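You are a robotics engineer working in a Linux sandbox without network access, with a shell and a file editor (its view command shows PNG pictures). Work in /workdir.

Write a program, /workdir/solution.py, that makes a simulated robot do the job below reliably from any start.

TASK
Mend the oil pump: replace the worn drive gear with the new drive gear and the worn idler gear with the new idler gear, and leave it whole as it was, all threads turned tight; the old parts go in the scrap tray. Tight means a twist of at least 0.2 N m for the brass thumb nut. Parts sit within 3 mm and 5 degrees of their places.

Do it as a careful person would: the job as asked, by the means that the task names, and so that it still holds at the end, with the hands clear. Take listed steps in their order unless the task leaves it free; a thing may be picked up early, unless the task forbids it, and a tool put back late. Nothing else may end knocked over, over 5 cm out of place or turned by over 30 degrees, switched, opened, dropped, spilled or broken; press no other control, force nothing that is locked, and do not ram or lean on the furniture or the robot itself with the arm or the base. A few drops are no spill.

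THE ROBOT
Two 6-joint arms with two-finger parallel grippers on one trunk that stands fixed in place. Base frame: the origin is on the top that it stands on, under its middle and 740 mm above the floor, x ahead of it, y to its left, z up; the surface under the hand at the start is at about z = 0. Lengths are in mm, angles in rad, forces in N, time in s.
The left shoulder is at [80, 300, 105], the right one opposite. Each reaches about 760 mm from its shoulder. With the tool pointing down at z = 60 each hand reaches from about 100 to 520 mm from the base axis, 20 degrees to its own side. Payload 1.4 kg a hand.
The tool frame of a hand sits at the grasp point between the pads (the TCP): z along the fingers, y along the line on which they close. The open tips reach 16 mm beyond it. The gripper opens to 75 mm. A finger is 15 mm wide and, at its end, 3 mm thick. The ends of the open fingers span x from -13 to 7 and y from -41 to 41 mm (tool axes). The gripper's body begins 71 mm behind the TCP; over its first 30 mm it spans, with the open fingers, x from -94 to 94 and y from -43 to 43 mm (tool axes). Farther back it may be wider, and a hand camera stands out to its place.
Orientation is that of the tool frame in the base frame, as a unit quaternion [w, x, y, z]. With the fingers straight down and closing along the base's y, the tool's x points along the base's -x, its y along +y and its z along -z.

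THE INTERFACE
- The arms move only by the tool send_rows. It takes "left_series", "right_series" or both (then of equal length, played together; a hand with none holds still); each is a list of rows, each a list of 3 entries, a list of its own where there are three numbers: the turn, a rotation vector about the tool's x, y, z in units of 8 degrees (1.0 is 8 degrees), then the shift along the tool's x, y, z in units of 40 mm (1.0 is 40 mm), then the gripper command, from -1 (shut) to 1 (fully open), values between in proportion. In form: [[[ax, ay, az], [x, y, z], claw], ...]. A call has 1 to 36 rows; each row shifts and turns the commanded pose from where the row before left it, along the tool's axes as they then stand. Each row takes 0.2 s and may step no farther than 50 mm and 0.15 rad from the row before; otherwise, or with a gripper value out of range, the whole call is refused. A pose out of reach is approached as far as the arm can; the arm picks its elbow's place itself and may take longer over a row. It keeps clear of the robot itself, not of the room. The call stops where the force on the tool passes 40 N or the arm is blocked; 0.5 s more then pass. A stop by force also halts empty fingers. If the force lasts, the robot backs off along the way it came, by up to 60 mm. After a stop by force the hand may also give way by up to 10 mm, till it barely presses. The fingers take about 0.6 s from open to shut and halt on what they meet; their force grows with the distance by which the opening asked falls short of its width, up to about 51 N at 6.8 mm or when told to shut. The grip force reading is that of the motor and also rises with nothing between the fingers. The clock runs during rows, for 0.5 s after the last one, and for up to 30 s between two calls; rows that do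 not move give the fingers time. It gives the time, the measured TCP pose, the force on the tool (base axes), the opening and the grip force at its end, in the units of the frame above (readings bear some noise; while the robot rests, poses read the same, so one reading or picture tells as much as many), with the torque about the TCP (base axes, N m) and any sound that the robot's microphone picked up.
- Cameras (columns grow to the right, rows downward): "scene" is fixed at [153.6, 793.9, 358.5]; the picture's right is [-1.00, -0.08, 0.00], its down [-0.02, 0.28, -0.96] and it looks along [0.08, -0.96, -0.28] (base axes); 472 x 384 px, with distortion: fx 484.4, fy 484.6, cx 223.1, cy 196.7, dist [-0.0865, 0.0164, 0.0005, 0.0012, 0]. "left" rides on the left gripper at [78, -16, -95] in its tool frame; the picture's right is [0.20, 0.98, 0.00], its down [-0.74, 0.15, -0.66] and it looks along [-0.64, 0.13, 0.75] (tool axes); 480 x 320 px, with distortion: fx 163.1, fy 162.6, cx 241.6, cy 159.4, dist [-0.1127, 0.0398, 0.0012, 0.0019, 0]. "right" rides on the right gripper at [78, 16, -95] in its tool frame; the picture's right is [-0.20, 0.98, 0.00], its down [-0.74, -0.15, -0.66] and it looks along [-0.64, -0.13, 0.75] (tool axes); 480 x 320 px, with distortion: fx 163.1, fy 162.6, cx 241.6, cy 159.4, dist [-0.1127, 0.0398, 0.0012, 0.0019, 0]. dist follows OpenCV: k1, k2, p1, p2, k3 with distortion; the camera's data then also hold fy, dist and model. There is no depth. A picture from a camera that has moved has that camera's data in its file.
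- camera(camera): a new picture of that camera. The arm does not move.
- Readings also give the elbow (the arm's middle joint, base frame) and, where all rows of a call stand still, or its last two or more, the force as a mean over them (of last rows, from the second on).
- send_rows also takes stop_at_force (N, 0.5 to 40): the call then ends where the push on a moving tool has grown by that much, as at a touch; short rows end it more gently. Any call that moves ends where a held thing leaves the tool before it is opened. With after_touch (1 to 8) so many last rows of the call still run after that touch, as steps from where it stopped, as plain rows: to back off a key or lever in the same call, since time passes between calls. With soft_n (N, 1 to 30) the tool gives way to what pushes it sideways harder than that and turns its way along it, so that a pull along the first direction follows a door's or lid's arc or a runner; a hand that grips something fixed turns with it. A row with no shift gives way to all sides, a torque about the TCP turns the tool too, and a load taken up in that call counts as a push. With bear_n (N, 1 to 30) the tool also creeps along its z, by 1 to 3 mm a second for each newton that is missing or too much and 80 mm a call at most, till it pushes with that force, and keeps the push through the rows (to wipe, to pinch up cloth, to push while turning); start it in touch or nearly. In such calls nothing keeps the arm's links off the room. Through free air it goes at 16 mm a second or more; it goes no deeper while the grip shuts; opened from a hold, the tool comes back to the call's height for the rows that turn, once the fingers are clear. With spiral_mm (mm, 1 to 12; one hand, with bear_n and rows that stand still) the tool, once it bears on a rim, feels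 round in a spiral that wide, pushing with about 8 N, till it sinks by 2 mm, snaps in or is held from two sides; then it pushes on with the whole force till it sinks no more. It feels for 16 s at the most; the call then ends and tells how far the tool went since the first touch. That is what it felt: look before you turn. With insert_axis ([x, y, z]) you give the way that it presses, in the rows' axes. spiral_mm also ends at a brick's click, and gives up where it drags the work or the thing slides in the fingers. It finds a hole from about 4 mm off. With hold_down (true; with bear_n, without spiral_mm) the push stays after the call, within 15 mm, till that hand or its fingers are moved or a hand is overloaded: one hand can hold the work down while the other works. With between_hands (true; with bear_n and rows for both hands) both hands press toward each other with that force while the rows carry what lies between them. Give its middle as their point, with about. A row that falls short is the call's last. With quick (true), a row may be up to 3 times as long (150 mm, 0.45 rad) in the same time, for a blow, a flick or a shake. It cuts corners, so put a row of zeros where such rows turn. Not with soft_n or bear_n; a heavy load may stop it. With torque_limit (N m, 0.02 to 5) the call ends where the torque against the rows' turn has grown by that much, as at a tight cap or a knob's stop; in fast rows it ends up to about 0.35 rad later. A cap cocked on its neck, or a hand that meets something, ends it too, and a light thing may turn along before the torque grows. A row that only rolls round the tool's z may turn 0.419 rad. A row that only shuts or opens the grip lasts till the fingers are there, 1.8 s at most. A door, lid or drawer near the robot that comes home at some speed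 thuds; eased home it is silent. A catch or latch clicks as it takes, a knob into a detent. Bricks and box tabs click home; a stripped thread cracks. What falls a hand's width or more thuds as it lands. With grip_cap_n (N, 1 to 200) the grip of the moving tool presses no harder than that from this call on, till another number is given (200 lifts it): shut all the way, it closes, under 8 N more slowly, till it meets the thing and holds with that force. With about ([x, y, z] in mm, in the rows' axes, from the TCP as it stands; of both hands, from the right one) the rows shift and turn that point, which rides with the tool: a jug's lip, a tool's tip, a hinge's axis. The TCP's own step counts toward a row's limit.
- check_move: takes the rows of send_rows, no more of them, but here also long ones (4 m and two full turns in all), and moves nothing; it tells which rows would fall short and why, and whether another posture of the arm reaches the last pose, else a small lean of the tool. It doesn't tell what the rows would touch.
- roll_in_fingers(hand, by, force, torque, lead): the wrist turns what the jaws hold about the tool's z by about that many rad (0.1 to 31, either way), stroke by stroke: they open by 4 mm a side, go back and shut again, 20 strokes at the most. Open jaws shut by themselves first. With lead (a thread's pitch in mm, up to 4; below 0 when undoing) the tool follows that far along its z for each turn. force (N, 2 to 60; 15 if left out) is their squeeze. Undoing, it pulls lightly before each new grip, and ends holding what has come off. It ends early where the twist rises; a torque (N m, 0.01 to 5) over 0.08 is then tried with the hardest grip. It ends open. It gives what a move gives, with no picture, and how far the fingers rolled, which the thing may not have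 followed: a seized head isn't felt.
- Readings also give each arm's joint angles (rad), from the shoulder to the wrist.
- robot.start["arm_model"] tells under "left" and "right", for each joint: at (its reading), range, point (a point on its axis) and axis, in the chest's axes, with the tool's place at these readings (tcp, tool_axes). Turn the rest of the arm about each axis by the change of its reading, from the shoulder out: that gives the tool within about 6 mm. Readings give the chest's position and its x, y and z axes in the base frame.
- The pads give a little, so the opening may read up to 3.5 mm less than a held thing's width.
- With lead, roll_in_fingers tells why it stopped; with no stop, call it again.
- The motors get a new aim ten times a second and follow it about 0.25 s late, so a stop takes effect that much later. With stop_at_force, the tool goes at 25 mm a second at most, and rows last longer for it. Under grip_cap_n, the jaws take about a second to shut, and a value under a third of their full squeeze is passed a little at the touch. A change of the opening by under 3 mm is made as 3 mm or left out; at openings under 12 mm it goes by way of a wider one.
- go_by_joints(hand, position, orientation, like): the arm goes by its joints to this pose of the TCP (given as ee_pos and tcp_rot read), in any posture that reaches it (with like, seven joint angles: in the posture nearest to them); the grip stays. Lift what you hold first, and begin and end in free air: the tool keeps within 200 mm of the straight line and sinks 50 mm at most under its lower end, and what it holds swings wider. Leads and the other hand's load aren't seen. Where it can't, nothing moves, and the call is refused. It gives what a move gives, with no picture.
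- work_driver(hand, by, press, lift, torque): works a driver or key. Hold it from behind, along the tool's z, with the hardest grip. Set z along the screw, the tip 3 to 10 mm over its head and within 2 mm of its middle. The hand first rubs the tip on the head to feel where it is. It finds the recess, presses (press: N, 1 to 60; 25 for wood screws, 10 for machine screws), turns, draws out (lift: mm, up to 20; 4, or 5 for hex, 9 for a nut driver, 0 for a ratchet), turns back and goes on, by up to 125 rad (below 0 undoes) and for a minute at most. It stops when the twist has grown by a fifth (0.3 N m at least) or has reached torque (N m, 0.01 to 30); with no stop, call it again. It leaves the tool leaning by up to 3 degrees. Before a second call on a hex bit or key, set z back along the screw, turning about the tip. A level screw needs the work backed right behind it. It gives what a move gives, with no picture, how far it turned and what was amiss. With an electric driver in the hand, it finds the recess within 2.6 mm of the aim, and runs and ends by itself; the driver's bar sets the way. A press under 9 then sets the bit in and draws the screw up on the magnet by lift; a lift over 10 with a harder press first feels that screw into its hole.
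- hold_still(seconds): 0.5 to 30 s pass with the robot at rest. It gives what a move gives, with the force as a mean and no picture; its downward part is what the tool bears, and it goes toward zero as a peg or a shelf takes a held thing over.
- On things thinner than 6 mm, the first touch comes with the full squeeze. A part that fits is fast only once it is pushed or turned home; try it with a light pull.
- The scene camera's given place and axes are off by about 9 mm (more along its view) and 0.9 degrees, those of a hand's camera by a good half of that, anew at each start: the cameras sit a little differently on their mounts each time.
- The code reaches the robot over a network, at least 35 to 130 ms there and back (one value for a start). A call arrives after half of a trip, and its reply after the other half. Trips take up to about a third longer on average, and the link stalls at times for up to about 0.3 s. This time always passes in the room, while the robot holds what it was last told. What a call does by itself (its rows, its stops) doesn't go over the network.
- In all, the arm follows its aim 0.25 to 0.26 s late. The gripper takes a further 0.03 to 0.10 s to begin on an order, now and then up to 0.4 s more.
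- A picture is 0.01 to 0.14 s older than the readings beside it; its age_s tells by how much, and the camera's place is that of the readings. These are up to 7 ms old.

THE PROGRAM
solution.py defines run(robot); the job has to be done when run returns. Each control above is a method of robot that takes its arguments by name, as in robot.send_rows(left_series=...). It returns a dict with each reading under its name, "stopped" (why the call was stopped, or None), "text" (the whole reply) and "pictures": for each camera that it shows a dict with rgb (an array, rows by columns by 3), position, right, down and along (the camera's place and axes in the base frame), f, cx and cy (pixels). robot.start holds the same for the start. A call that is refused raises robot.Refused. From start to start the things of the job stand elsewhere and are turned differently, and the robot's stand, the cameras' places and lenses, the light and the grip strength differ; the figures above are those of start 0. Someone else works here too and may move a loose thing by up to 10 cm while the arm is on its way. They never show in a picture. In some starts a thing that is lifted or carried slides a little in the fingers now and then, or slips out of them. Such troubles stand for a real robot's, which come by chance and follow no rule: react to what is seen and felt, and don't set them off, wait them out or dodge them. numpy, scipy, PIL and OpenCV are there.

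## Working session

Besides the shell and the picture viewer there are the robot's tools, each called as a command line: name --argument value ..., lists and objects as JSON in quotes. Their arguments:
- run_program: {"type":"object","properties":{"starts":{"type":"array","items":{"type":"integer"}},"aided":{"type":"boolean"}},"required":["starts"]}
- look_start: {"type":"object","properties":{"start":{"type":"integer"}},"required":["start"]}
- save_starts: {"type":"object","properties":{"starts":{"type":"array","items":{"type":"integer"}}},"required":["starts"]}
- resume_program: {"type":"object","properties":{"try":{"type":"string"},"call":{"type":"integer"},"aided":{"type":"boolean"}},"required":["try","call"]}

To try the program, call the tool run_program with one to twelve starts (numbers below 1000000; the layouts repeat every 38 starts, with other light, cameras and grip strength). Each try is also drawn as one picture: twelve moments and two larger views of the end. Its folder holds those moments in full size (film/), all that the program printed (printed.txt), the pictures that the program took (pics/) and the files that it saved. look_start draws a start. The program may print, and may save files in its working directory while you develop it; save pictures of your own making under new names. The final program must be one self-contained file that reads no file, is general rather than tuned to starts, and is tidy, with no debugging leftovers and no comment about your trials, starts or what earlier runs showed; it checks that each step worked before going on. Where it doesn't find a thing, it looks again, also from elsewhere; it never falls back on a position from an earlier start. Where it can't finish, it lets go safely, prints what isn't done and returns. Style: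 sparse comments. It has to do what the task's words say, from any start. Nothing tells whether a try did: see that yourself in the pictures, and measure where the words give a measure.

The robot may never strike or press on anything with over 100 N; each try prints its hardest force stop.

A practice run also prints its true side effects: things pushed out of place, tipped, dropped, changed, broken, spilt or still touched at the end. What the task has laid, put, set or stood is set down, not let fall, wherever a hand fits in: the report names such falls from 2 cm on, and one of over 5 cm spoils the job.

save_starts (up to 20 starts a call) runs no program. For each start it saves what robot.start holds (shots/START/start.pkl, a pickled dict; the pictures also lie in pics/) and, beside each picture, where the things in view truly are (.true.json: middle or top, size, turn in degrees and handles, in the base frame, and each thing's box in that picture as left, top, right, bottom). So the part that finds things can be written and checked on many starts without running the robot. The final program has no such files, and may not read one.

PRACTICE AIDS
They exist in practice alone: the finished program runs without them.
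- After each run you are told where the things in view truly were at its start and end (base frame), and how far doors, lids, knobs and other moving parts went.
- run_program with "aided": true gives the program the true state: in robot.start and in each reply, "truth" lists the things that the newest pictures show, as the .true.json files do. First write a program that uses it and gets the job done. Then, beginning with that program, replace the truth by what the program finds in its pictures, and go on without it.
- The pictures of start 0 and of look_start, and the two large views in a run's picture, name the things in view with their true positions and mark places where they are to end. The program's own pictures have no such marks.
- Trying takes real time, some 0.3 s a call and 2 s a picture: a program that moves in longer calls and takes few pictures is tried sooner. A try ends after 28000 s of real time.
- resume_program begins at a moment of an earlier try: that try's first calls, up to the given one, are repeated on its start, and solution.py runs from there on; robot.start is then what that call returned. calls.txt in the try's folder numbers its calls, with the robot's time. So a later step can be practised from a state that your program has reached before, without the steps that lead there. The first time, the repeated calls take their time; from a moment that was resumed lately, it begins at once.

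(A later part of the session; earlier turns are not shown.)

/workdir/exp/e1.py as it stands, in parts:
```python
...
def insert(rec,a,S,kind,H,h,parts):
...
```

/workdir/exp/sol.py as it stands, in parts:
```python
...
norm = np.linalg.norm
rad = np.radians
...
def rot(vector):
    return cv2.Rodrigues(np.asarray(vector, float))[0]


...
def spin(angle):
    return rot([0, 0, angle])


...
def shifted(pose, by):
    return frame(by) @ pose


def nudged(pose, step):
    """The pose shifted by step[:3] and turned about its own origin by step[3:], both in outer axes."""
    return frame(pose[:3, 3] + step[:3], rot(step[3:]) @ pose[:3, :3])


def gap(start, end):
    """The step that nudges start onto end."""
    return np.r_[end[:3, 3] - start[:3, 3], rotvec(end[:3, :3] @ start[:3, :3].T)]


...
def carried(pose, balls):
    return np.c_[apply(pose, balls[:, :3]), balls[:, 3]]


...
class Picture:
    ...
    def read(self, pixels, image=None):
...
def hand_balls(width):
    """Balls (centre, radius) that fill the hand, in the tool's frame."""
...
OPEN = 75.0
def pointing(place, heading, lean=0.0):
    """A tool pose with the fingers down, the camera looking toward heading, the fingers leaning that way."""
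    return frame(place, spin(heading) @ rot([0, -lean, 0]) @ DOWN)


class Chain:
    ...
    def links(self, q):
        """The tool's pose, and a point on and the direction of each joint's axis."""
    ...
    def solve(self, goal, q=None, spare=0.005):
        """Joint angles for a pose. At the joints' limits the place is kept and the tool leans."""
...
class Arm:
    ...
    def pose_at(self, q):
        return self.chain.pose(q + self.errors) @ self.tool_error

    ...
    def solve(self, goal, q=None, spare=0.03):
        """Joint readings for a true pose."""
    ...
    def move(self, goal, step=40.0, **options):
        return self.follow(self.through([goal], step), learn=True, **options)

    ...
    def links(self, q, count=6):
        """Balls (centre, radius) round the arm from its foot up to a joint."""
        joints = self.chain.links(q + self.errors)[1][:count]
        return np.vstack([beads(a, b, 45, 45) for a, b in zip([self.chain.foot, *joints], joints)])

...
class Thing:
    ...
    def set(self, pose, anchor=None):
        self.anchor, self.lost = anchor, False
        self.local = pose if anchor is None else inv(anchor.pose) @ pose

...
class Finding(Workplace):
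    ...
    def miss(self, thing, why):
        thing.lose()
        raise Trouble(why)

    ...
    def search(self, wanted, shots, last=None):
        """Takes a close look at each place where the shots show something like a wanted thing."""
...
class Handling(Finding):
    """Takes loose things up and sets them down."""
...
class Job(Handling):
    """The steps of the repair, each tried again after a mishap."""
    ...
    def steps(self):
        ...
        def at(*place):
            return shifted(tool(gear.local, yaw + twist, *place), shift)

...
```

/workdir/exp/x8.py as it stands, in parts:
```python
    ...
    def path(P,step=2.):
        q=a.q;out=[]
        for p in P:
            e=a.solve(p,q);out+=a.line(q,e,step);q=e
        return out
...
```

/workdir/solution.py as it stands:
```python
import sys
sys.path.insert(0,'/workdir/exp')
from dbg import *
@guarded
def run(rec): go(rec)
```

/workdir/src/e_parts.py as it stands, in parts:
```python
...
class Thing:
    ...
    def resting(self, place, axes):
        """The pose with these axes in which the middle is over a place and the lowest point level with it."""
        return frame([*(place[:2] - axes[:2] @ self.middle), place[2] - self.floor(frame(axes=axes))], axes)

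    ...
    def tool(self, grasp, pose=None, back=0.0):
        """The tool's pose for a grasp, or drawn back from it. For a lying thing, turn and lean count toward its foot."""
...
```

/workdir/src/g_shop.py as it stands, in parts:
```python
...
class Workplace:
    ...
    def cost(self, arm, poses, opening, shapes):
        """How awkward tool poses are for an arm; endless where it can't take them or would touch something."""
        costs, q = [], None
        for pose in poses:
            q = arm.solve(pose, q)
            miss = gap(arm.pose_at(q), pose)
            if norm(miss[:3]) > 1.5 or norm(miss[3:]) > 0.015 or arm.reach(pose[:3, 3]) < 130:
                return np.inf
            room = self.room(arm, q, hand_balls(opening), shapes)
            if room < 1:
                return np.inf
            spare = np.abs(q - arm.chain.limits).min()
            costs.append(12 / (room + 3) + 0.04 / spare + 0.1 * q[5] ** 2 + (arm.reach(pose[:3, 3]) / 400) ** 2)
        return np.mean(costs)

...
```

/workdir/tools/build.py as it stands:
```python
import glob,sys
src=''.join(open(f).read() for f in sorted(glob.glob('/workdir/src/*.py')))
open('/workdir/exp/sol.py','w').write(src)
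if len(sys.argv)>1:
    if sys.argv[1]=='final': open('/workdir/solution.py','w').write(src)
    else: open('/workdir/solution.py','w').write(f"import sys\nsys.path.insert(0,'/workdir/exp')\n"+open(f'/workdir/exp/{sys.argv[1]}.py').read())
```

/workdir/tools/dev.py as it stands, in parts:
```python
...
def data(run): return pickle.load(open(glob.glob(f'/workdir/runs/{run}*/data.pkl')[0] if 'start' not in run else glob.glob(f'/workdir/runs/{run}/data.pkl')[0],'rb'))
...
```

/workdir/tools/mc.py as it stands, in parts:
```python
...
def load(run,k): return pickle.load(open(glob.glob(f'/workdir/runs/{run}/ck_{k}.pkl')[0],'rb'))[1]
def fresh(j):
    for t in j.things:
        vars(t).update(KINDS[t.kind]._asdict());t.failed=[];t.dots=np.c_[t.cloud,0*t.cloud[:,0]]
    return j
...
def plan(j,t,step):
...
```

```bash
cd /workdir && cat tools/mc.py; grep -n "choose\|PRINT\|put \|FOUND\|STEP" runs/042_start74/log.txt | sed 's/array//g; s/np.float64//g' | cut -c1-150 | sed -n 20,75p
```

```text
"""mc.py RUN step kind n seed: how often the planner finds a first move for a randomly dropped thing."""
import sys;sys.path.insert(0,'/workdir/exp')
import sol,harness,pickle,glob,time
from sol import *
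np.set_printoptions(precision=1,suppress=True,linewidth=190)
class Stop(Exception): pass
Shape.hollows=[]
def load(run,k): return pickle.load(open(glob.glob(f'/workdir/runs/{run}/ck_{k}.pkl')[0],'rb'))[1]
def fresh(j):
    for t in j.things:
        vars(t).update(KINDS[t.kind]._asdict());t.failed=[];t.dots=np.c_[t.cloud,0*t.cloud[:,0]]
    return j
def sample(j,t,rng):
    lev=j.levels()
    while True:
        p=j.survey.pose[:3,3]+np.r_[rng.normal(0,110,2),0];cell=tuple(((p-BENCH[0,0])[:2]/CELL).round().astype(int))
        if p[0]<30 or norm(p[:2]-j.survey.pose[:2,3])>260: continue
        tilt=rng.choice({'nut':[0,90,180],'drive':[90,90,120],'idler':[90,90,38],'cover':[0]}[t.kind])
        pose=t.resting(np.r_[p[:2],lev[cell]],spin(rng.uniform(0,6.28))@rot([0,rad(tilt),0]))
        pts=np.c_[apply(pose,t.cloud),np.zeros(len(t.cloud))]
        if lev[cell]<20 and clearance(pts,j.shapes(t))>-.5 and min(a.reach(p) for a in j.arms)>90 and clearance(pts,[(s,at@frame(-20*np.array([1,0,0]))) for s,at in j.fixtures[1:]])>0: return pose,tilt
def plan(j,t,step):
    "Plays the planning with perfect moves; returns the moves."
    moves=[]
    def take(s,thing,g):
        moves.append(f'{g.arm.side[0]}{g.hold.width:.0f}/{g.lean}/{g.roll}/{g.rise}');thing.origin=thing.pose;thing.hold=g.hold
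        thing.anchor,thing.local=g.arm,inv(thing.tool(g))@thing.pose
        if sys._getframe(1).f_code.co_name=='fetch': raise Stop
        return g.arm
    def put(s,arm,pose,anchor=None):
        thing=s.held_by(arm)
        if pose is None: raise Trouble('no place')
        tilt=np.degrees(tilt_of(pose));moves.append(f'->{tilt:.0f}')
        if tilt<30: pose=upright(pose[:3,3]*[1,1,0],yaw_of(pose))
        thing.set(pose)
    Handling.take,Handling.put=take,put
    try: step(t)
    except Stop: return True,moves
    except Trouble as e: return False,moves+[str(e)]
if __name__=='__main__':
    run,k,n=sys.argv[1],int(sys.argv[2]),int(sys.argv[3]);rng=np.random.default_rng(int(sys.argv[4]) if len(sys.argv)>4 else 0)
    ok=0;t0=time.time()
    for i in range(n):
        j=fresh(load(run,k));_,step,t=j.steps()[k]
        pose,tilt=sample(j,t,rng);t.set(pose);p=t.place
        r,moves=plan(j,t,step);ok+=r
        if not r or '-v' in sys.argv: print(run[9:],t.name,p,tilt,round(np.degrees(np.arctan2(*pose[1::-1,2]))),r,*moves)
    print(run,t.name,ok,'of',n,f'{(time.time()-t0)/n:.0f}s each')
160:[519 1280]  FOUND [('new idler gear', ([524., 215.,  17.]), 39, 'NoneType', 'T[520.0, 210.0] z-12.0 y-171.0 t39')]
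161:[519 1280]  choose new idler gear ('left', 0.0, 0.6, 11.0, 0, 0) 8.5s
167:[536 1324]  put left (([ 340. ,  168. ,    0. ,    0. ,   -0. , -161.2]), 0)
171:[545 1338]  choose new idler gear ('left', (5.89), 0.2, 11.0, 0, 0) 1.2s
191:[581 1389] STEP put the cover on
192:[581 1389]  choose cover ('right', 0.0, 0.0, 54.0, 0, 0) 0.1s
207:[614 1439] STEP screw a thumb nut tight
212:[614 1439]  choose thumb nut ('left', (4.32), 0.0, 27.0, 0, 0) 0.7s
242:[681 1594] PRINT Trying to screw a thumb nut tight: the left arm was stopped: stopped in row 15 (left hand): the held thing left the tool; the com
253:[702 1624] STEP screw a thumb nut tight
256:[702 1624]  choose thumb nut ('right', (0.39), 0.0, 27.0, 0, 0) 0.6s
283:[753 1758] STEP see that the pump is whole
290:[762 1772] STEP clear the hands
291:[765 1780] PRINT The pump is mended.
```

```bash
cd /workdir && cat > tools/slips.py <<'E'
import glob,re,numpy as np,sys
n=0;runs=0
for f in sorted(glob.glob('/workdir/runs/0[3-9]*/log.txt')):
    run=f.split('/')[-2]
    if run<(sys.argv[1] if len(sys.argv)>1 else '032') or run[:3]=='040': continue
    L=open(f).read().split('\n');runs+=1
    for i,l in enumerate(L):
        if 'PRINT' in l and 'slipped' in l:
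            stop=next((x for x in L[i-1:i-4:-1] if 'STOP' in x),'')
            p=re.search(r'STOP \w+ \[([^\]]*)\]',stop);p=np.array(p[1].split(),float)[:3] if p else np.zeros(3)
            pick=next((x for x in L[i::-1] if 'held #' in x),'');a=re.search(r' at \[([^\]]*)\]',pick);a=np.array(a[1].split(),float)[:3] if a else np.zeros(3)
            t=next((re.search(r'T\[([^\]]*)\] z(\S+) y\S+ t(\d+)',x) for x in L[i:i+60] if 'FOUND' in x),None)
            e=np.array(t[1].split(','),float) if t else np.full(2,np.nan)
            print(run,l.split(': the ')[-1][:-12].ljust(16),'step',l.split('to ')[1][:9].ljust(9),'tcp',p.round(0),'went',round(np.linalg.norm(p-a)),'rolled',np.linalg.norm(e-p[:2]).round(0),t and ('z'+t[2]+' t'+t[3]))
            n+=1
print(n,'slips in',runs)
E
python3 tools/slips.py
```

```text
032_start4 worn idler gear  step scrap the tcp [ 321. -159.  123.] went 211 rolled nan None
033_start3 new drive gear   step fit the n tcp [313.  90. 166.] went 266 rolled nan None
033_start4 new drive gear   step fit the n tcp [384. -66. 178.] went 168 rolled nan None
033_start4 thumb nut        step screw a t tcp [ 265. -112.  128.] went 121 rolled nan None
034_start3 worn idler gear  step scrap the tcp [221. -71. 111.] went 250 rolled nan None
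034_start3 cover            step put the c tcp [ 264. -392.  118.] went 113 rolled nan None
034_start4 worn idler gear  step scrap the tcp [ 324. -178.  183.] went 109 rolled nan None
035_start12 thumb nut        step unscrew a tcp [0. 0. 0.] went 211 rolled 203.0 z8.0 t180
037_start11 thumb nut        step unscrew a tcp [191. -45.  61.] went 219 rolled 87.0 z0.0 t180
037_start11 cover            step take the  tcp [ 345. -411.  151.] went 268 rolled 33.0 z-3.0 t16
037_start13 new idler gear   step fit the n tcp [240. 252. 153.] went 121 rolled 113.0 z-16.0 t130
037_start13 new idler gear   step fit the n tcp [202.  62.  72.] went 20 rolled 130.0 z-7.0 t90
037_start28 cover            step take the  tcp [ 277. -192.  150.] went 178 rolled 51.0 z0.0 t21
037_start7 thumb nut        step screw a t tcp [ 288. -203.   50.] went 172 rolled 14.0 z0.0 t0
038_start18 thumb nut        step unscrew a tcp [0. 0. 0.] went 255 rolled 60.0 z0.0 t180
038_start18 thumb nut        step unscrew a tcp [0. 0. 0.] went 281 rolled 402.0 z0.0 t90
038_start18 worn drive gear  step scrap the tcp [0. 0. 0.] went 243 rolled 504.0 z-7.0 t90
038_start21 thumb nut        step unscrew a tcp [216. 103. 177.] went 60 rolled 175.0 z0.0 t180
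038_start21 thumb nut        step unscrew a tcp [0. 0. 0.] went 260 rolled 130.0 z0.0 t180
038_start21 cover            step take the  tcp [0. 0. 0.] went 253 rolled 220.0 z69.0 t0
038_start21 worn drive gear  step scrap the tcp [0. 0. 0.] went 240 rolled 221.0 z35.0 t0
038_start6 thumb nut        step unscrew a tcp [0. 0. 0.] went 345 rolled 331.0 z78.0 t6
038_start6 thumb nut        step unscrew a tcp [0. 0. 0.] went 395 rolled 248.0 z0.0 t0
038_start6 cover            step take the  tcp [0. 0. 0.] went 364 rolled 353.0 z69.0 t0
038_start6 worn drive gear  step scrap the tcp [0. 0. 0.] went 351 rolled 476.0 z-2.0 t90
038_start9 thumb nut        step unscrew a tcp [0. 0. 0.] went 369 rolled 387.0 z8.0 t0
038_start9 cover            step take the  tcp [0. 0. 0.] went 338 rolled 487.0 z-5.0 t163
038_start9 worn drive gear  step scrap the tcp [0. 0. 0.] went 326 rolled 421.0 z0.0 t90
038_start9 new idler gear   step fit the n tcp [0. 0. 0.] went 377 rolled 367.0 z0.0 t90
039_start11 thumb nut        step unscrew a tcp [200. -64.  59.] went 201 rolled 6.0 z0.0 t0
039_start28 cover            step take the  tcp [ 131. -101.  124.] went 174 rolled 11.0 z69.0 t0
039_start28 cover            step take the  tcp [ 132. -102.  124.] went 173 rolled 12.0 z69.0 t0
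041_start32 thumb nut        step screw a t tcp [216.  69. 139.] went 169 rolled 83.0 z0.0 t180
041_start32 thumb nut        step screw a t tcp [0. 0. 0.] went 252 rolled 446.0 z0.0 t176
041_start33 cover            step take the  tcp [ 318. -169.  155.] went 266 rolled 70.0 z3.0 t19
041_start33 worn idler gear  step scrap the tcp [198.  17. 161.] went 89 rolled 34.0 z40.0 t43
042_start34 thumb nut        step screw a t tcp [150. 106.  53.] went 178 rolled 12.0 z0.0 t0
042_start70 new drive gear   step fit the n tcp [198.  79. 176.] went 191 rolled 197.0 z-3.0 t90
38 slips in 44
```

```bash
cd /workdir && cat > /tmp/v.py <<'E'
import sys;sys.path.insert(0,'/workdir/tools')
from dev import *
d=data('042_start70');S=d['shots']
ims=[(255*(S[i]['rgb']/255.)**.7).astype(np.uint8) for i in (82,83,85,86,87,92,93,94,99)]
im=np.vstack([np.hstack(ims[k:k+3]) for k in (0,3,6)])
cv2.imwrite('/workdir/view/a.png',im[...,::-1])
for n,name,k,r in d['log']:
    if 333<=n<=338 and name=='send_rows': print(n,r['right_ee_pos'],r['right_force'],r['right_joint angles'],r['stopped'])
E
python3 /tmp/v.py
```

```text
333 [167.6, 258.3, 46.1] [0.5, -0.3, 7.1] [1.141, 1.257, 0.0, 0.405, 1.257, 0.923, 1.379] None
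334 [173.0, 267.6, 48.2] [0.3, -1.5, 2.1] [1.14, 1.323, 0.0, 0.269, 1.276, 0.927, 1.379] None
335 [172.8, 271.7, 60.4] [0.1, -1.8, 7.0] [1.141, 1.309, 0.0, 0.257, 1.264, 0.918, 1.374] None
336 [179.2, 277.1, 65.5] [1.1, 1.0, 1.4] [1.136, 1.363, 0.0, 0.131, 1.286, 0.925, 1.37] stopped in row 6 (right hand): the force on the tool passed its limit at 40 N (the readings are from after the stop); the commanded pose is now the measured one
338 [170.6, 261.0, 26.1] [1.3, 1.6, 2.9] [1.14, 1.342, 0.0, 0.309, 1.276, 0.927, 1.36] None
```

View /workdir/view/a.png

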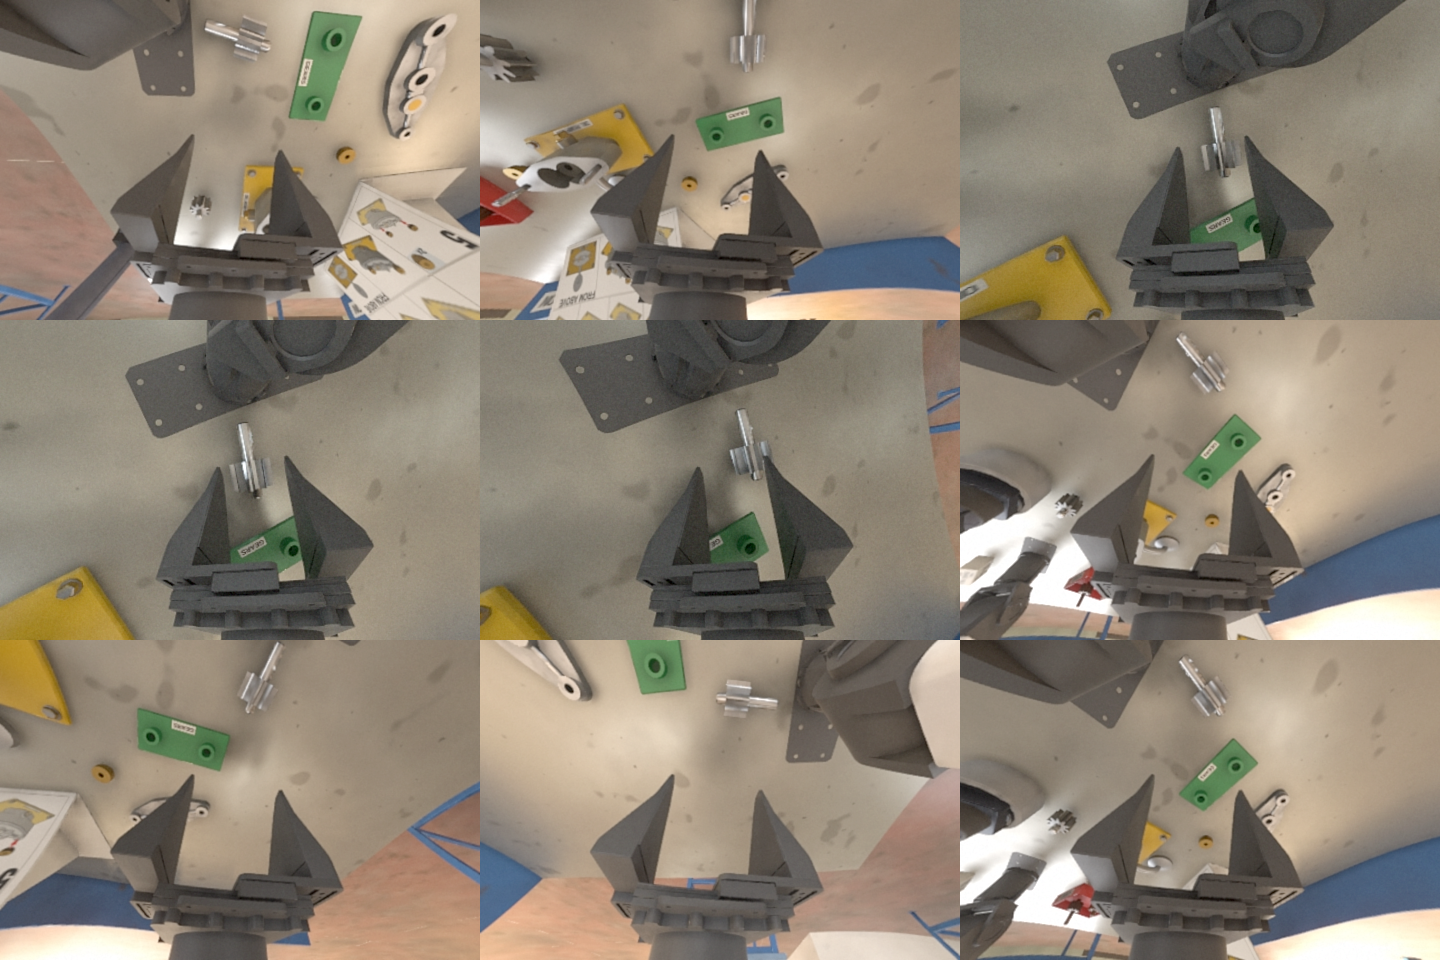

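```bash
cd /workdir && sed -i 's/ or arm.reach(pose\[:3, 3\]) < 130:/ or q[2] < 0.5:/' src/g_shop.py && python3 tools/build.py y && cat > /tmp/v.py <<'E'
import sys;sys.path.insert(0,'/workdir/tools')
from mc import *
rng=np.random.default_rng(0);out=[]
for k in (6,9):
  for i in range(14):
    j=fresh(load('042_start35',k));_,step,t=j.steps()[k]
    arm=j.arms[0];r=rng.uniform(65,135);a=rng.uniform(-1.0,.6)
    tilt=rng.choice({'nut':[0,90,180],'drive':[90,90,120]}[t.kind])
    pose=t.resting(arm.chain.foot+spin(a)@[r,0,0],spin(rng.uniform(0,6.28))@rot([0,rad(tilt),0]))
    t.set(pose);p=t.place
    G=[];o=Handling.choose
    def ch(s,thing,*a):
        g=o(s,thing,*a)
        if g and not G: G.append((g.arm.side,[thing.tool(g,back=b) for b in (45,0)],g.hold.opening))
        return g
    Handling.choose=ch
    ok,moves=plan(j,t,step);Handling.choose=o
    print(t.kind,round(r),round(a,1),tilt,round(np.degrees(np.arctan2(*pose[1::-1,2]))),ok,*moves,flush=True)
    out+=G
pickle.dump(out,open('/workdir/exp/near.pkl','wb'))
E
python3 /tmp/v.py
```

```text
drive 110 -0.6 90 6 True l11/0.6/0.35/0 ->0 r11/0.0/0/0
drive 122 0.5 90 -142 True l37/-0.6/-0.35/4 ->88 l11/0.6/0/0 ->0 r11/0.0/0/0
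drive 116 -0.1 90 -66 True l11/0.6/-0.35/0 ->0 r11/0.0/0/0
drive 65 0.4 120 12 False cannot reach the new drive gear
drive 116 -0.7 90 -165 True l11/0.7/-0.35/0 ->0 r11/0.0/0/0
drive 86 -0.3 120 10 True r37/0.3/0.7/0 ->88 l11/0.6/0/0 ->0 r11/0.0/0/0
drive 74 0.1 90 -139 False cannot reach the new drive gear
drive 92 0.6 90 -7 True l11/0.7/-0.35/0 ->0 r11/0.0/0/0
drive 113 0.0 120 140 True l37/0.0/0.35/0 ->88 l11/0.6/0/0 ->0 r11/0.0/0/0
drive 74 0.2 120 -171 False cannot reach the new drive gear
drive 87 -0.2 120 -24 True r37/0.8/0.35/7 ->88 l11/0.6/0/0 ->0 r11/0.2/0/0
drive 90 -0.1 120 116 True l37/-0.3/0.7/4 ->88 r11/0.8/0/0 ->0 r11/0.0/0/0
drive 107 -0.5 120 -40 True r37/0.8/0/0 ->88 r11/0.7/0/0 ->0 r11/0.0/0/0
drive 81 -0.0 90 30 True l11/0.6/0.7/4 ->0 r11/0.0/0/0
nut 123 0.3 0 0 False cannot reach the thumb nut
nut 69 -0.5 0 0 False cannot reach the thumb nut
nut 97 0.3 180 19 False cannot reach the thumb nut
nut 93 -0.7 0 0 False cannot reach the thumb nut
nut 106 -0.5 180 72 True r27/0.8/0/0 ->95 r27/0.6/0/0 ->22 r27/0.0/0/0
nut 131 -0.4 180 38 True r27/0.8/0/0 ->95 r27/0.6/0/0 ->22 r27/0.0/0/0
nut 109 0.5 90 -17 True l27/0.6/-0.35/4 ->22 r27/0.0/0/0
nut 100 -0.3 90 -137 True l27/-0.3/-0.35/4 ->95 l27/0.6/0/0 ->22 r27/0.0/0/0
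nut 135 0.5 0 0 True l27/0.0/0/0 ->0 r27/0.0/0/0
nut 100 -0.2 90 -77 True l27/0.6/-0.35/4 ->22 r27/0.0/0/0
nut 94 0.2 180 -25 False cannot reach the thumb nut
nut 73 0.2 180 -26 False cannot reach the thumb nut
nut 133 -1.0 0 0 True l27/0.0/0/0 ->0 r27/0.0/0/0
nut 132 -0.8 180 -10 True r27/0.8/0/0 ->95 r27/0.6/0/0 ->22 r27/0.0/0/0
```

```bash
cd /workdir && cat > exp/y.py <<'E'
from dbg import *
@guarded
def run(rec):
    j=Job(rec);arm=j.arms[0];rng=np.random.default_rng(1);out=[]
    arm.move(pointing([260,300,130],0,0))
    while len(out)<260:
        r=rng.uniform(50,135);a=rng.uniform(-1.2,.8);op=OPEN
        pose=pointing(arm.chain.foot+spin(a)@[r,0,rng.uniform(15,75)],a+rng.uniform(-2,2))
        pose=nudged(pose,np.r_[0,0,0,spin(a)@[rng.normal(0,.35),rng.uniform(-.2,.9),0]])
        q=arm.solve(pose);miss=gap(arm.pose_at(q),pose)
        if norm(miss[:3])>1.5 or norm(miss[3:])>.015: continue
        balls=hand_balls(op);read=carried(pose,balls)[balls[:,3]<40];body=arm.links(q,3)+[0,0,0,14]
        room=(cdist(read[:,:3],body[:,:3])-read[:,3:]-body[:,3]).min()
        if not -25<room<25: continue
        rows=[];at=arm.aim
        for goal in (shifted(pose,spin(a)@[90,0,40]),pose):
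            s,t=gap(at,goal).reshape(2,3)@at[:3,:3];rows.append([(t/rad(8)).tolist(),(s/40).tolist(),1]);at=goal
        txt=rec.check_move(left_series=rows)['text']
        out.append((pose,q,room,txt))
    pickle.dump(out,open('near.pkl','wb'));print(out[0][3]);print(out[1][3])
E
python3 tools/build.py y
```

```text
(no output)
```

run_program --starts '[0]' --aided true

```text
start 0: the program ran to its end; ended at 24 s after 261 calls; force stops 0; side effects: none; picture: runs/043_start0/film.png
truly, at the start (base frame, mm): new drive gear middle [261.0, 268.0, 34.0], turned -5.0 degrees; new idler gear middle [192.0, -234.0, 25.0], turned -59.0 degrees; pump cover middle [270.0, -100.0, 79.0], turned -90.0 degrees; brass thumb nut middle [270.0, -38.0, 95.0], turned -90.0 degrees; brass thumb nut middle [270.0, -162.0, 95.0], turned -90.0 degrees; worn drive gear middle [270.0, -84.0, 69.0], turned -90.0 degrees; scrap tray middle [203.0, -424.0, 15.0], turned -101.0 degrees; leaflet middle [521.0, -12.0, 133.0], turned -102.0 degrees
truly, at the end (base frame, mm): new drive gear middle [261.0, 268.0, 34.0], turned -5.0 degrees; new idler gear middle [192.0, -234.0, 25.0], turned -59.0 degrees; pump cover middle [270.0, -100.0, 79.0], turned -90.0 degrees; brass thumb nut middle [270.0, -38.0, 95.0], turned -90.0 degrees; brass thumb nut middle [270.0, -162.0, 95.0], turned -90.0 degrees; worn drive gear middle [270.0, -84.0, 69.0], turned -90.0 degrees; scrap tray middle [203.0, -424.0, 15.0], turned -101.0 degrees; leaflet middle [521.0, -12.0, 133.0], turned -102.0 degrees
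every row is in reach
left hand would fall short: row 1 (row 1: joint 4 at its end (1 is at the shoulder); short by 51.0 mm and 0.349 rad; no clear posture reaches the last pose from here; it does with the tool turned by [-0.175, 0.122, 0.157] rad about the base axes)
```

```bash
cd /workdir && wc -l src/*.py && ls runs | tail -15 && cat exp/y_plain.py && cat tools/build.py
```

```text
   112 src/a_geometry.py
   230 src/b_vision.py
   188 src/c_shapes.py
   346 src/d_arm.py
   149 src/e_parts.py
   251 src/f_search.py
   195 src/g_shop.py
   174 src/h_finding.py
   197 src/i_handling.py
   381 src/j_job.py
  2223 total
041_start23
041_start26
041_start29
041_start30
041_start32
041_start33
041_start36
042_start34
042_start35
042_start37
042_start58
042_start67
042_start70
042_start74
043_start0
from dbg import *
@guarded
def run(rec): go(rec)
import glob,sys
src=''.join(open(f).read() for f in sorted(glob.glob('/workdir/src/*.py')))
open('/workdir/exp/sol.py','w').write(src)
if len(sys.argv)>1:
    if sys.argv[1]=='final': open('/workdir/solution.py','w').write(src)
    else: open('/workdir/solution.py','w').write(f"import sys\nsys.path.insert(0,'/workdir/exp')\n"+open(f'/workdir/exp/{sys.argv[1]}.py').read())
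```

```bash
cd /workdir && cat src/a_geometry.py src/d_arm.py
```

```text
"""Mends the oil pump: nuts and cover off, worn gears to the scrap tray, new gears in, cover and nuts on.

The arms are soft and their readings coarse, so every precise step is steered by fitting the edges
of the parts' shapes to the hand cameras' pictures. Lengths are in mm, angles in rad.
"""
import itertools
import re
from collections import namedtuple
from contextlib import suppress
from functools import cached_property, lru_cache
from operator import itemgetter

import cv2
import numpy as np
from scipy.spatial.distance import cdist
from scipy.spatial.transform import Rotation

inv = np.linalg.inv
norm = np.linalg.norm
rad = np.radians
by_score = itemgetter(0)
UP = np.array([0.0, 0.0, 1.0])


class Trouble(Exception):
    """A step could not be done."""


class Missing(Trouble):
    """A thing is nowhere to be seen."""


# ---------------------------------------------------------------- poses

def rot(vector):
    return cv2.Rodrigues(np.asarray(vector, float))[0]


def rotvec(m):
    axis = np.array([m[2, 1] - m[1, 2], m[0, 2] - m[2, 0], m[1, 0] - m[0, 1]])
    size, cosine = norm(axis), m[0, 0] + m[1, 1] + m[2, 2] - 1
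    if cosine < -1.9:
        return Rotation.from_matrix(m).as_rotvec()
    return axis * np.arctan2(size, cosine) / max(size, 1e-12)


def frame(place=(0, 0, 0), axes=None):
    pose = np.eye(4)
    pose[:3, 3] = place
    if axes is not None:
        pose[:3, :3] = axes
    return pose


def spin(angle):
    return rot([0, 0, angle])


def upright(place, yaw=0.0):
    return frame(place, spin(yaw))


def yaw_of(pose):
    return np.arctan2(pose[1, 0] - pose[0, 1], pose[0, 0] + pose[1, 1])


def tilt_of(pose):
    return np.arccos(np.clip(pose[2, 2], -1, 1))


def wrap(angle, period=2 * np.pi):
    return (angle + period / 2) % period - period / 2


def apply(pose, points):
    return np.asarray(points, float) @ pose[:3, :3].T + pose[:3, 3]


def shifted(pose, by):
    return frame(by) @ pose


def nudged(pose, step):
    """The pose shifted by step[:3] and turned about its own origin by step[3:], both in outer axes."""
    return frame(pose[:3, 3] + step[:3], rot(step[3:]) @ pose[:3, :3])


def gap(start, end):
    """The step that nudges start onto end."""
    return np.r_[end[:3, 3] - start[:3, 3], rotvec(end[:3, :3] @ start[:3, :3].T)]


def unit(vectors):
    return vectors / np.maximum(norm(vectors, axis=-1, keepdims=True), 1e-9)


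def cross_matrix(v):
    return np.array([[0, -v[2], v[1]], [v[2], 0, -v[0]], [-v[1], v[0], 0]])


def beads(start, end, first, last):
    """Balls (centre, radius) along a line, their radius going from first to last."""
    count = int(norm(np.subtract(end, start)) / (0.35 * (first + last))) + 2
    return np.linspace([*start, first], [*end, last], count)


def carried(pose, balls):
    return np.c_[apply(pose, balls[:, :3]), balls[:, 3]]


def grid(*axes):
    return np.stack(np.meshgrid(*axes, indexing="ij"), -1).astype(float)


# ---------------------------------------------------------------- arms

SIDES = ("left", "right")
JOINTS = [0, 1, 3, 4, 5, 6]
DOWN = np.diag([-1.0, 1.0, -1.0])
OPEN = 75.0


def pointing(place, heading, lean=0.0):
    """A tool pose with the fingers down, the camera looking toward heading, the fingers leaning that way."""
    return frame(place, spin(heading) @ rot([0, -lean, 0]) @ DOWN)


class Chain:
    """An arm's joints."""

    def __init__(self, model, chest):
        self.rest, self.limits = np.array(model["at"])[JOINTS], np.array(model["range"])[JOINTS].T
        self.points, self.axes = np.array(model["point"])[JOINTS] + chest, unit(np.array(model["axis"])[JOINTS])
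        u, _, v = np.linalg.svd(np.array(model["tool_axes"]).T)
        self.tool = frame(np.add(model["tcp"], chest), u @ v)
        self.foot = self.points[0] * [1, 1, 0]

    def links(self, q):
        """The tool's pose, and a point on and the direction of each joint's axis."""
        turned, moved, points, axes = np.eye(3), np.zeros(3), np.empty((6, 3)), np.empty((6, 3))
        for i, angle in enumerate(q - self.rest):
            points[i], axes[i] = turned @ self.points[i] + moved, turned @ self.axes[i]
            turned = turned @ rot(self.axes[i] * angle)
            moved = points[i] - turned @ self.points[i]
        return frame(moved, turned) @ self.tool, points, axes

    def pose(self, q):
        return self.links(q)[0]

    def jacobian(self, q):
        pose, points, axes = self.links(q)
        return pose, np.vstack([np.cross(axes, pose[:3, 3] - points).T, axes.T])

    def seed(self, goal):
        wrist = apply(goal, apply(inv(self.tool), self.points[5])) - self.foot
        tool = self.points[5] - self.foot
        q = np.array([self.rest[0], 0.3, 1.4, 1.3, np.pi / 2, 0.0])
        q[0] += self.axes[0, 2] * wrap(np.arctan2(wrist[1], wrist[0]) - np.arctan2(tool[1], tool[0]))
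        pose, _, axes = self.links(q)
        q[5] = axes[5, 2] * wrap(np.arctan2(*goal[1::-1, 1]) - np.arctan2(*pose[1::-1, 1]))
        return q

    def solve(self, goal, q=None, spare=0.005):
        """Joint angles for a pose. At the joints' limits the place is kept and the tool leans."""
        low, high = self.limits[0] + spare, self.limits[1] - spare
        q = (self.seed(goal) if q is None else q).clip(low, high)
        weights = np.array([1, 1, 1, 20, 20, 20.0])
        for _ in range(40):
            pose, jacobian = self.jacobian(q)
            error, jacobian, free = gap(pose, goal) * weights, jacobian * weights[:, None], np.ones(6, bool)
            for _ in range(3):
                part = jacobian * free
                step = np.linalg.solve(part.T @ part + 0.5 * np.eye(6), part.T @ error)
                stuck = ((q <= low) & (step < 0)) | ((q >= high) & (step > 0))
                if not stuck.any():
                    break
                free &= ~stuck
            size = np.abs(step).max()
            q = (q + step * min(1, 0.3 / max(size, 1e-9))).clip(low, high)
            if size < 1e-4:
                break
        return q


class Shot(Picture):
    """A hand camera's picture. Its pose follows what is known of the arm."""

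    def taken(self, arm):
        self.arm, self.q, self.width = arm, arm.q, arm.width
        return self.refresh()

    def refresh(self):
        self.tool = self.arm.pose_at(self.q)
        self.pose = self.tool @ self.arm.mount
        self.hand = [(Finger, self.tool @ at) for at in Finger.poses(self.width)]
        return self


class Arm:
    """Moves one arm by true poses: it allows for the readings' errors and leads the joints over their friction."""

    DRAG = np.array([9, 4, 19, 27, 23, 21]) * 1e-3
    DRAG_BY_REACH = np.array([0, 7e-5, 0, 0, 0, 0])
    STIFFNESS = 85e3

    def __init__(self, robot, side):
        self.robot, self.side = robot, side
        self.chain = Chain(robot.start["arm_model"][side], np.array(robot.start["chest position"]))
        self.errors = np.zeros(6)
        self.tool_error = np.eye(4)
        self.trim, self.load = np.zeros((2, 6)), 0.0
        self.opening = OPEN
        self.q = self.chain.rest
        self.note(robot.start)
        self.aim = self.origin = self.chain.pose(self.q)
        self.goal = self.q
        self.given_mount = inv(self.aim) @ Picture(robot.start["pictures"][side]).pose
        self.mount = self.given_mount

    def note(self, reply):
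        self.reply = reply
        w, x, y, z = reply[self.side + "_tcp_rot"]
        read = frame(reply[self.side + "_ee_pos"], Rotation.from_quat([x, y, z, w]).as_matrix())
        angles = np.array(reply[self.side + "_joint angles"])[JOINTS]
        self.q = (self.chain.solve(read, angles, -0.1) + angles) / 2
        self.width, self.force = reply[self.side + "_width"], np.array(reply[self.side + "_force"])
        self.twist = reply[self.side + "_torque"][2]
        return reply

    def pose_at(self, q):
        return self.chain.pose(q + self.errors) @ self.tool_error

    @property
    def pose(self):
        return self.pose_at(self.q)

    def solve(self, goal, q=None, spare=0.03):
        """Joint readings for a true pose."""
        q = self.chain.solve(goal @ inv(self.tool_error), None if q is None else q + self.errors, -0.1)
        for _ in range(2):
            read = self.chain.pose(q - self.errors)
            read[:3, 3] += goal[:3, 3] - self.pose_at(q - self.errors)[:3, 3]
            q = self.chain.solve(read, q - self.errors, spare) + self.errors
        return q - self.errors

    def reach(self, points):
        return norm((points - self.chain.foot)[..., :2], axis=-1)

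    def bearing(self, point):
        return np.arctan2(*(point - self.chain.foot)[1::-1])

    def sweep(self, start, end, step):
        """Joint readings along a straight line of the joints."""
        distance = norm(gap(self.chain.pose(start), self.chain.pose(end))[:3])
        count = int(max(1.1 * distance / step, np.abs(end - start).max() / min(0.13, step / 120))) + 1
        return list(np.linspace(start, end, count + 1)[1:])

    def line(self, start, end, step):
        """Joint readings along a straight line of the tool."""
        a, b = self.chain.pose(start)[:3, 3], self.chain.pose(end)[:3, 3]
        count = max(1, int(np.ceil(max(norm(b - a) / step, np.abs(end - start).max() / min(0.13, step / 80)))))
        path = []
        for share in np.arange(1, count) / count:
            q = start + share * (end - start)
            path.append(self.chain.solve(frame(a + share * (b - a), self.chain.pose(q)[:3, :3]), q, 0.02))
        return path + [end]

    def send(self, steps, spare=2, **options):
        """Plays aims (poses) and openings (numbers); spare of them may be out of reach. False if it was stopped."""
        rows, marks, longest = [], [], 3 if options.get("quick") else 1
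        for index, aim in enumerate(steps):
            if np.isscalar(aim):
                self.opening, aim = aim, self.aim
            step = gap(self.aim, aim)
            count = int(max(norm(step[:3]) / 49, norm(step[3:]) / 0.147) / longest) + 1
            for _ in range(count):
                shift, turn = step.reshape(2, 3) @ self.aim[:3, :3] / count
                rows.append([(turn / rad(8)).round(6).tolist(), (shift / 40).round(6).tolist(),
                             2 * self.opening / OPEN - 1])
                marks.append((steps[index + 1:], self.opening))
                self.aim = nudged(self.aim, step / count)
        for first in range(0, len(rows), 36):
            reply = self.note(self.robot.send_rows(**{self.side + "_series": rows[first:first + 36]}, **options))
            short = re.search(r"out of reach\D*(\d+)", reply["text"])
            if reply["stopped"] or short:
                self.aim = self.chain.pose(self.q)
                self.relax()
                self.reply = reply
                if reply["stopped"] or not spare:
                    return False
                rest, self.opening = marks[first + int(short[1]) - 1]
                return bool(rest) and self.send(rest, spare - 1, **options)
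        return True

    def aim_for(self, q, way=np.zeros(6)):
        """The aim that brings joints moving that way to rest at q."""
        lever = self.chain.jacobian(q)[1][2]
        lead = way * (self.DRAG + self.DRAG_BY_REACH * np.abs(lever)) + lever * self.load / self.STIFFNESS
        lead += np.select([way < 0, way > 0], self.trim, self.trim.mean(0))
        return self.chain.pose((q + lead).clip(self.chain.limits[0] + 0.004, self.chain.limits[1] - 0.004))

    def follow(self, path, learn=False, ease=True, **options):
        """Plays joint readings and openings, then eases the aim to where no joint creeps."""
        begin, at, way, steps = self.q, self.q, np.zeros(6), []
        for q in path:
            if np.isscalar(q):
                steps.append(q)
                continue
            moving = np.abs(q - at) > 0.0012
            way, at, self.goal = np.where(moving, np.sign(q - at), way), np.where(moving, q, at), q
            steps.append(self.aim_for(at, way))
        if ease:
            steps += [steps[-1], self.aim_for(self.goal)]
        done = self.send(steps, **options)
        if done and learn:
            far = np.abs(self.q - begin) > 0.02
            self.trim += 0.15 * (self.goal - self.q).clip(-0.006, 0.006) * np.array([way < 0, way > 0]) * far
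        return done

    def through(self, poses, step, start=None):
        """Joint readings along straight lines through true poses."""
        path = [self.q if start is None else start]
        for pose in poses:
            near = norm(gap(self.pose_at(path[-1]), pose)[3:]) < 0.8
            path += self.line(path[-1], self.solve(pose, path[-1] if near else None), step)
        return path[1:]

    def move(self, goal, step=40.0, **options):
        return self.follow(self.through([goal], step), learn=True, **options)

    def press(self, poses, step=2.0, **options):
        """Moves through poses that may lie beyond what the tool touches."""
        return self.follow(self.through(poses, step), ease=False, **options)

    def settle(self, goal, within, point=(0, 0, 0), rise=6.0):
        """Comes down to a pose until a point of the tool is close. Returns the shift that the goal needed."""
        shift = np.zeros(3)
        for attempt in range(5):
            if attempt:
                shift -= 0.7 * miss.clip(-4, 4)
                self.move(shifted(goal, shift + rise * UP), 8)
            self.move(shifted(goal, shift), 5)
            miss = apply(self.pose, point) - apply(goal, point)
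            if norm(miss * [1, 1, 0.5]) < within:
                break
        return shift

    def relax(self):
        """Sets the aim anew to where the arm is."""
        for aim in (self.aim_for(self.q), self.chain.pose(self.q)):
            x, y, z, w = Rotation.from_matrix(aim[:3, :3]).as_quat()
            try:
                self.note(self.robot.go_by_joints(hand=self.side, position=aim[:3, 3].tolist(), orientation=[w, x, y, z],
                                                  like=list(self.reply[self.side + "_joint angles"])))
            except self.robot.Refused:
                continue
            self.aim = aim
            return

    def grip(self, opening, **options):
        return self.send([opening], **options)

    def look(self):
        shot = Shot(self.robot.camera(camera=self.side)["pictures"][self.side])
        self.q = self.chain.solve(shot.pose @ inv(self.given_mount), self.q, -0.1)
        return shot.taken(self)

    def links(self, q, count=6):
        """Balls (centre, radius) round the arm from its foot up to a joint."""
        joints = self.chain.links(q + self.errors)[1][:count]
        return np.vstack([beads(a, b, 45, 45) for a, b in zip([self.chain.foot, *joints], joints)])

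    def find_mount(self, openings=(OPEN, 45.0, 20.0)):
        """Finds where the camera truly sits from the fingers in its picture."""
        pictures = []
        for opening in openings:
            self.grip(opening)
            pictures.append((self.look(), self.width))
            pictures[-1][0].pose = self.given_mount
        steps = np.arange(-18, 18.1, 1.5)
        shifts, score = np.array(list(itertools.product(steps, repeat=3))), 0
        for picture, width in pictures:
            edges = Finger.outline(width, picture.eye)[::4]
            normals, pixels = edges.in_picture(picture)[1], picture.project(edges.points + shifts[:, None])
            light = np.ascontiguousarray(picture.maps[..., 0])
            rise = picture.read(pixels + 2 * normals, light) - picture.read(pixels - 2 * normals, light)
            score += rise.clip(-0.2, 0.4).mean(1)
        views = [(p, lambda pose, p=p, w=w: Finger.outline(w, apply(inv(pose), p.eye))) for p, w in pictures]
        fit = fit_edges(frame(shifts[score.argmax()]), views, spread_of(6, 0.5))
        self.mount = inv(fit.pose) @ self.given_mount
        return fit.support


class Survey:
    """A Kalman filter for the pump's place and both arms' reading errors, fed by fits of the pump.

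    Each arm has lasting joint errors, a tool error, and joint errors that hold only near one posture.
    """

    LOCAL = np.array([2.5, 2, 2, 2.5, 2.5, 2.5]) * 1e-3

    def __init__(self, arms, pump, doubt=25.0):
        self.arms = arms
        self.first = {arm: 3 + 18 * i for i, arm in enumerate(arms)}
        self.postures = {arm: arm.q for arm in arms}
        self.state = np.r_[pump[:2, 3], yaw_of(pump), np.zeros(36)]
        one = np.r_[np.full(6, 0.025), 1.0, 1.0, 1.5, 0.005, 0.01, 0.005, self.LOCAL]
        self.spread = np.diag(np.r_[doubt, doubt, doubt / 200, one, one] ** 2)

    @property
    def pose(self):
        return upright([*self.state[:2], 0], self.state[2])

    def publish(self):
        for arm, i in self.first.items():
            arm.errors = self.state[i:i + 6] + self.state[i + 12:i + 18]
            arm.tool_error = nudged(np.eye(4), self.state[i + 6:i + 12])

    def age(self, arm, q):
        keep = np.exp(-0.02 - norm(q - self.postures[arm]) / 0.7)
        self.postures[arm] = q
        local = np.arange(12, 18) + self.first[arm]
        self.state[local] *= keep
        self.spread[local] *= keep
        self.spread[:, local] *= keep
        self.spread[local, local] += (1 - keep ** 2) * self.LOCAL ** 2
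        self.publish()

    def slopes(self, shot):
        """How the pump's apparent pose changes with the state."""
        pose, jacobian = shot.arm.chain.jacobian(shot.q + shot.arm.errors)
        carry = -np.eye(6)
        carry[:3, 3:] = cross_matrix(self.pose[:3, 3] - pose[:3, 3])
        slopes, i = np.zeros((6, len(self.state))), self.first[shot.arm]
        slopes[:, i:i + 18] = carry @ np.c_[jacobian, np.kron(np.eye(2), pose[:3, :3]), jacobian]
        slopes[[0, 1, 5], [0, 1, 2]] = 1
        return slopes

    def sight(self, shot, parts, others=(), least=0.5):
        """Fits the pump in a shot and learns from it. Returns the share of its edges that were found."""
        self.age(shot.arm, shot.q)
        slopes = self.slopes(shot.refresh())
        expected = slopes @ self.spread @ slopes.T
        doubt, view = np.sqrt(expected.diagonal()[:3].max()), view_of(shot, parts, others)
        guess, reaches = self.pose, (5, 4, 3, 2, 1.5, 1.5)
        if doubt > 2.5:
            guess, reaches = slide(guess, view, min(3 * doubt, 45)), (8, 7, 6) + reaches
        fit = fit_edges(guess, [view], 4 * expected + spread_of(2, 0.5), reaches)
        if fit.count < 80:
            return 0.0
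        if fit.support > least:
            gain = self.spread @ slopes.T @ inv(expected + inv(fit.information + inv(spread_of(50, 20))))
            self.state += gain @ gap(self.pose, fit.pose)
            self.spread -= gain @ slopes @ self.spread
            self.spread = (self.spread + self.spread.T) / 2
            self.publish()
            shot.refresh()
        return fit.support
```

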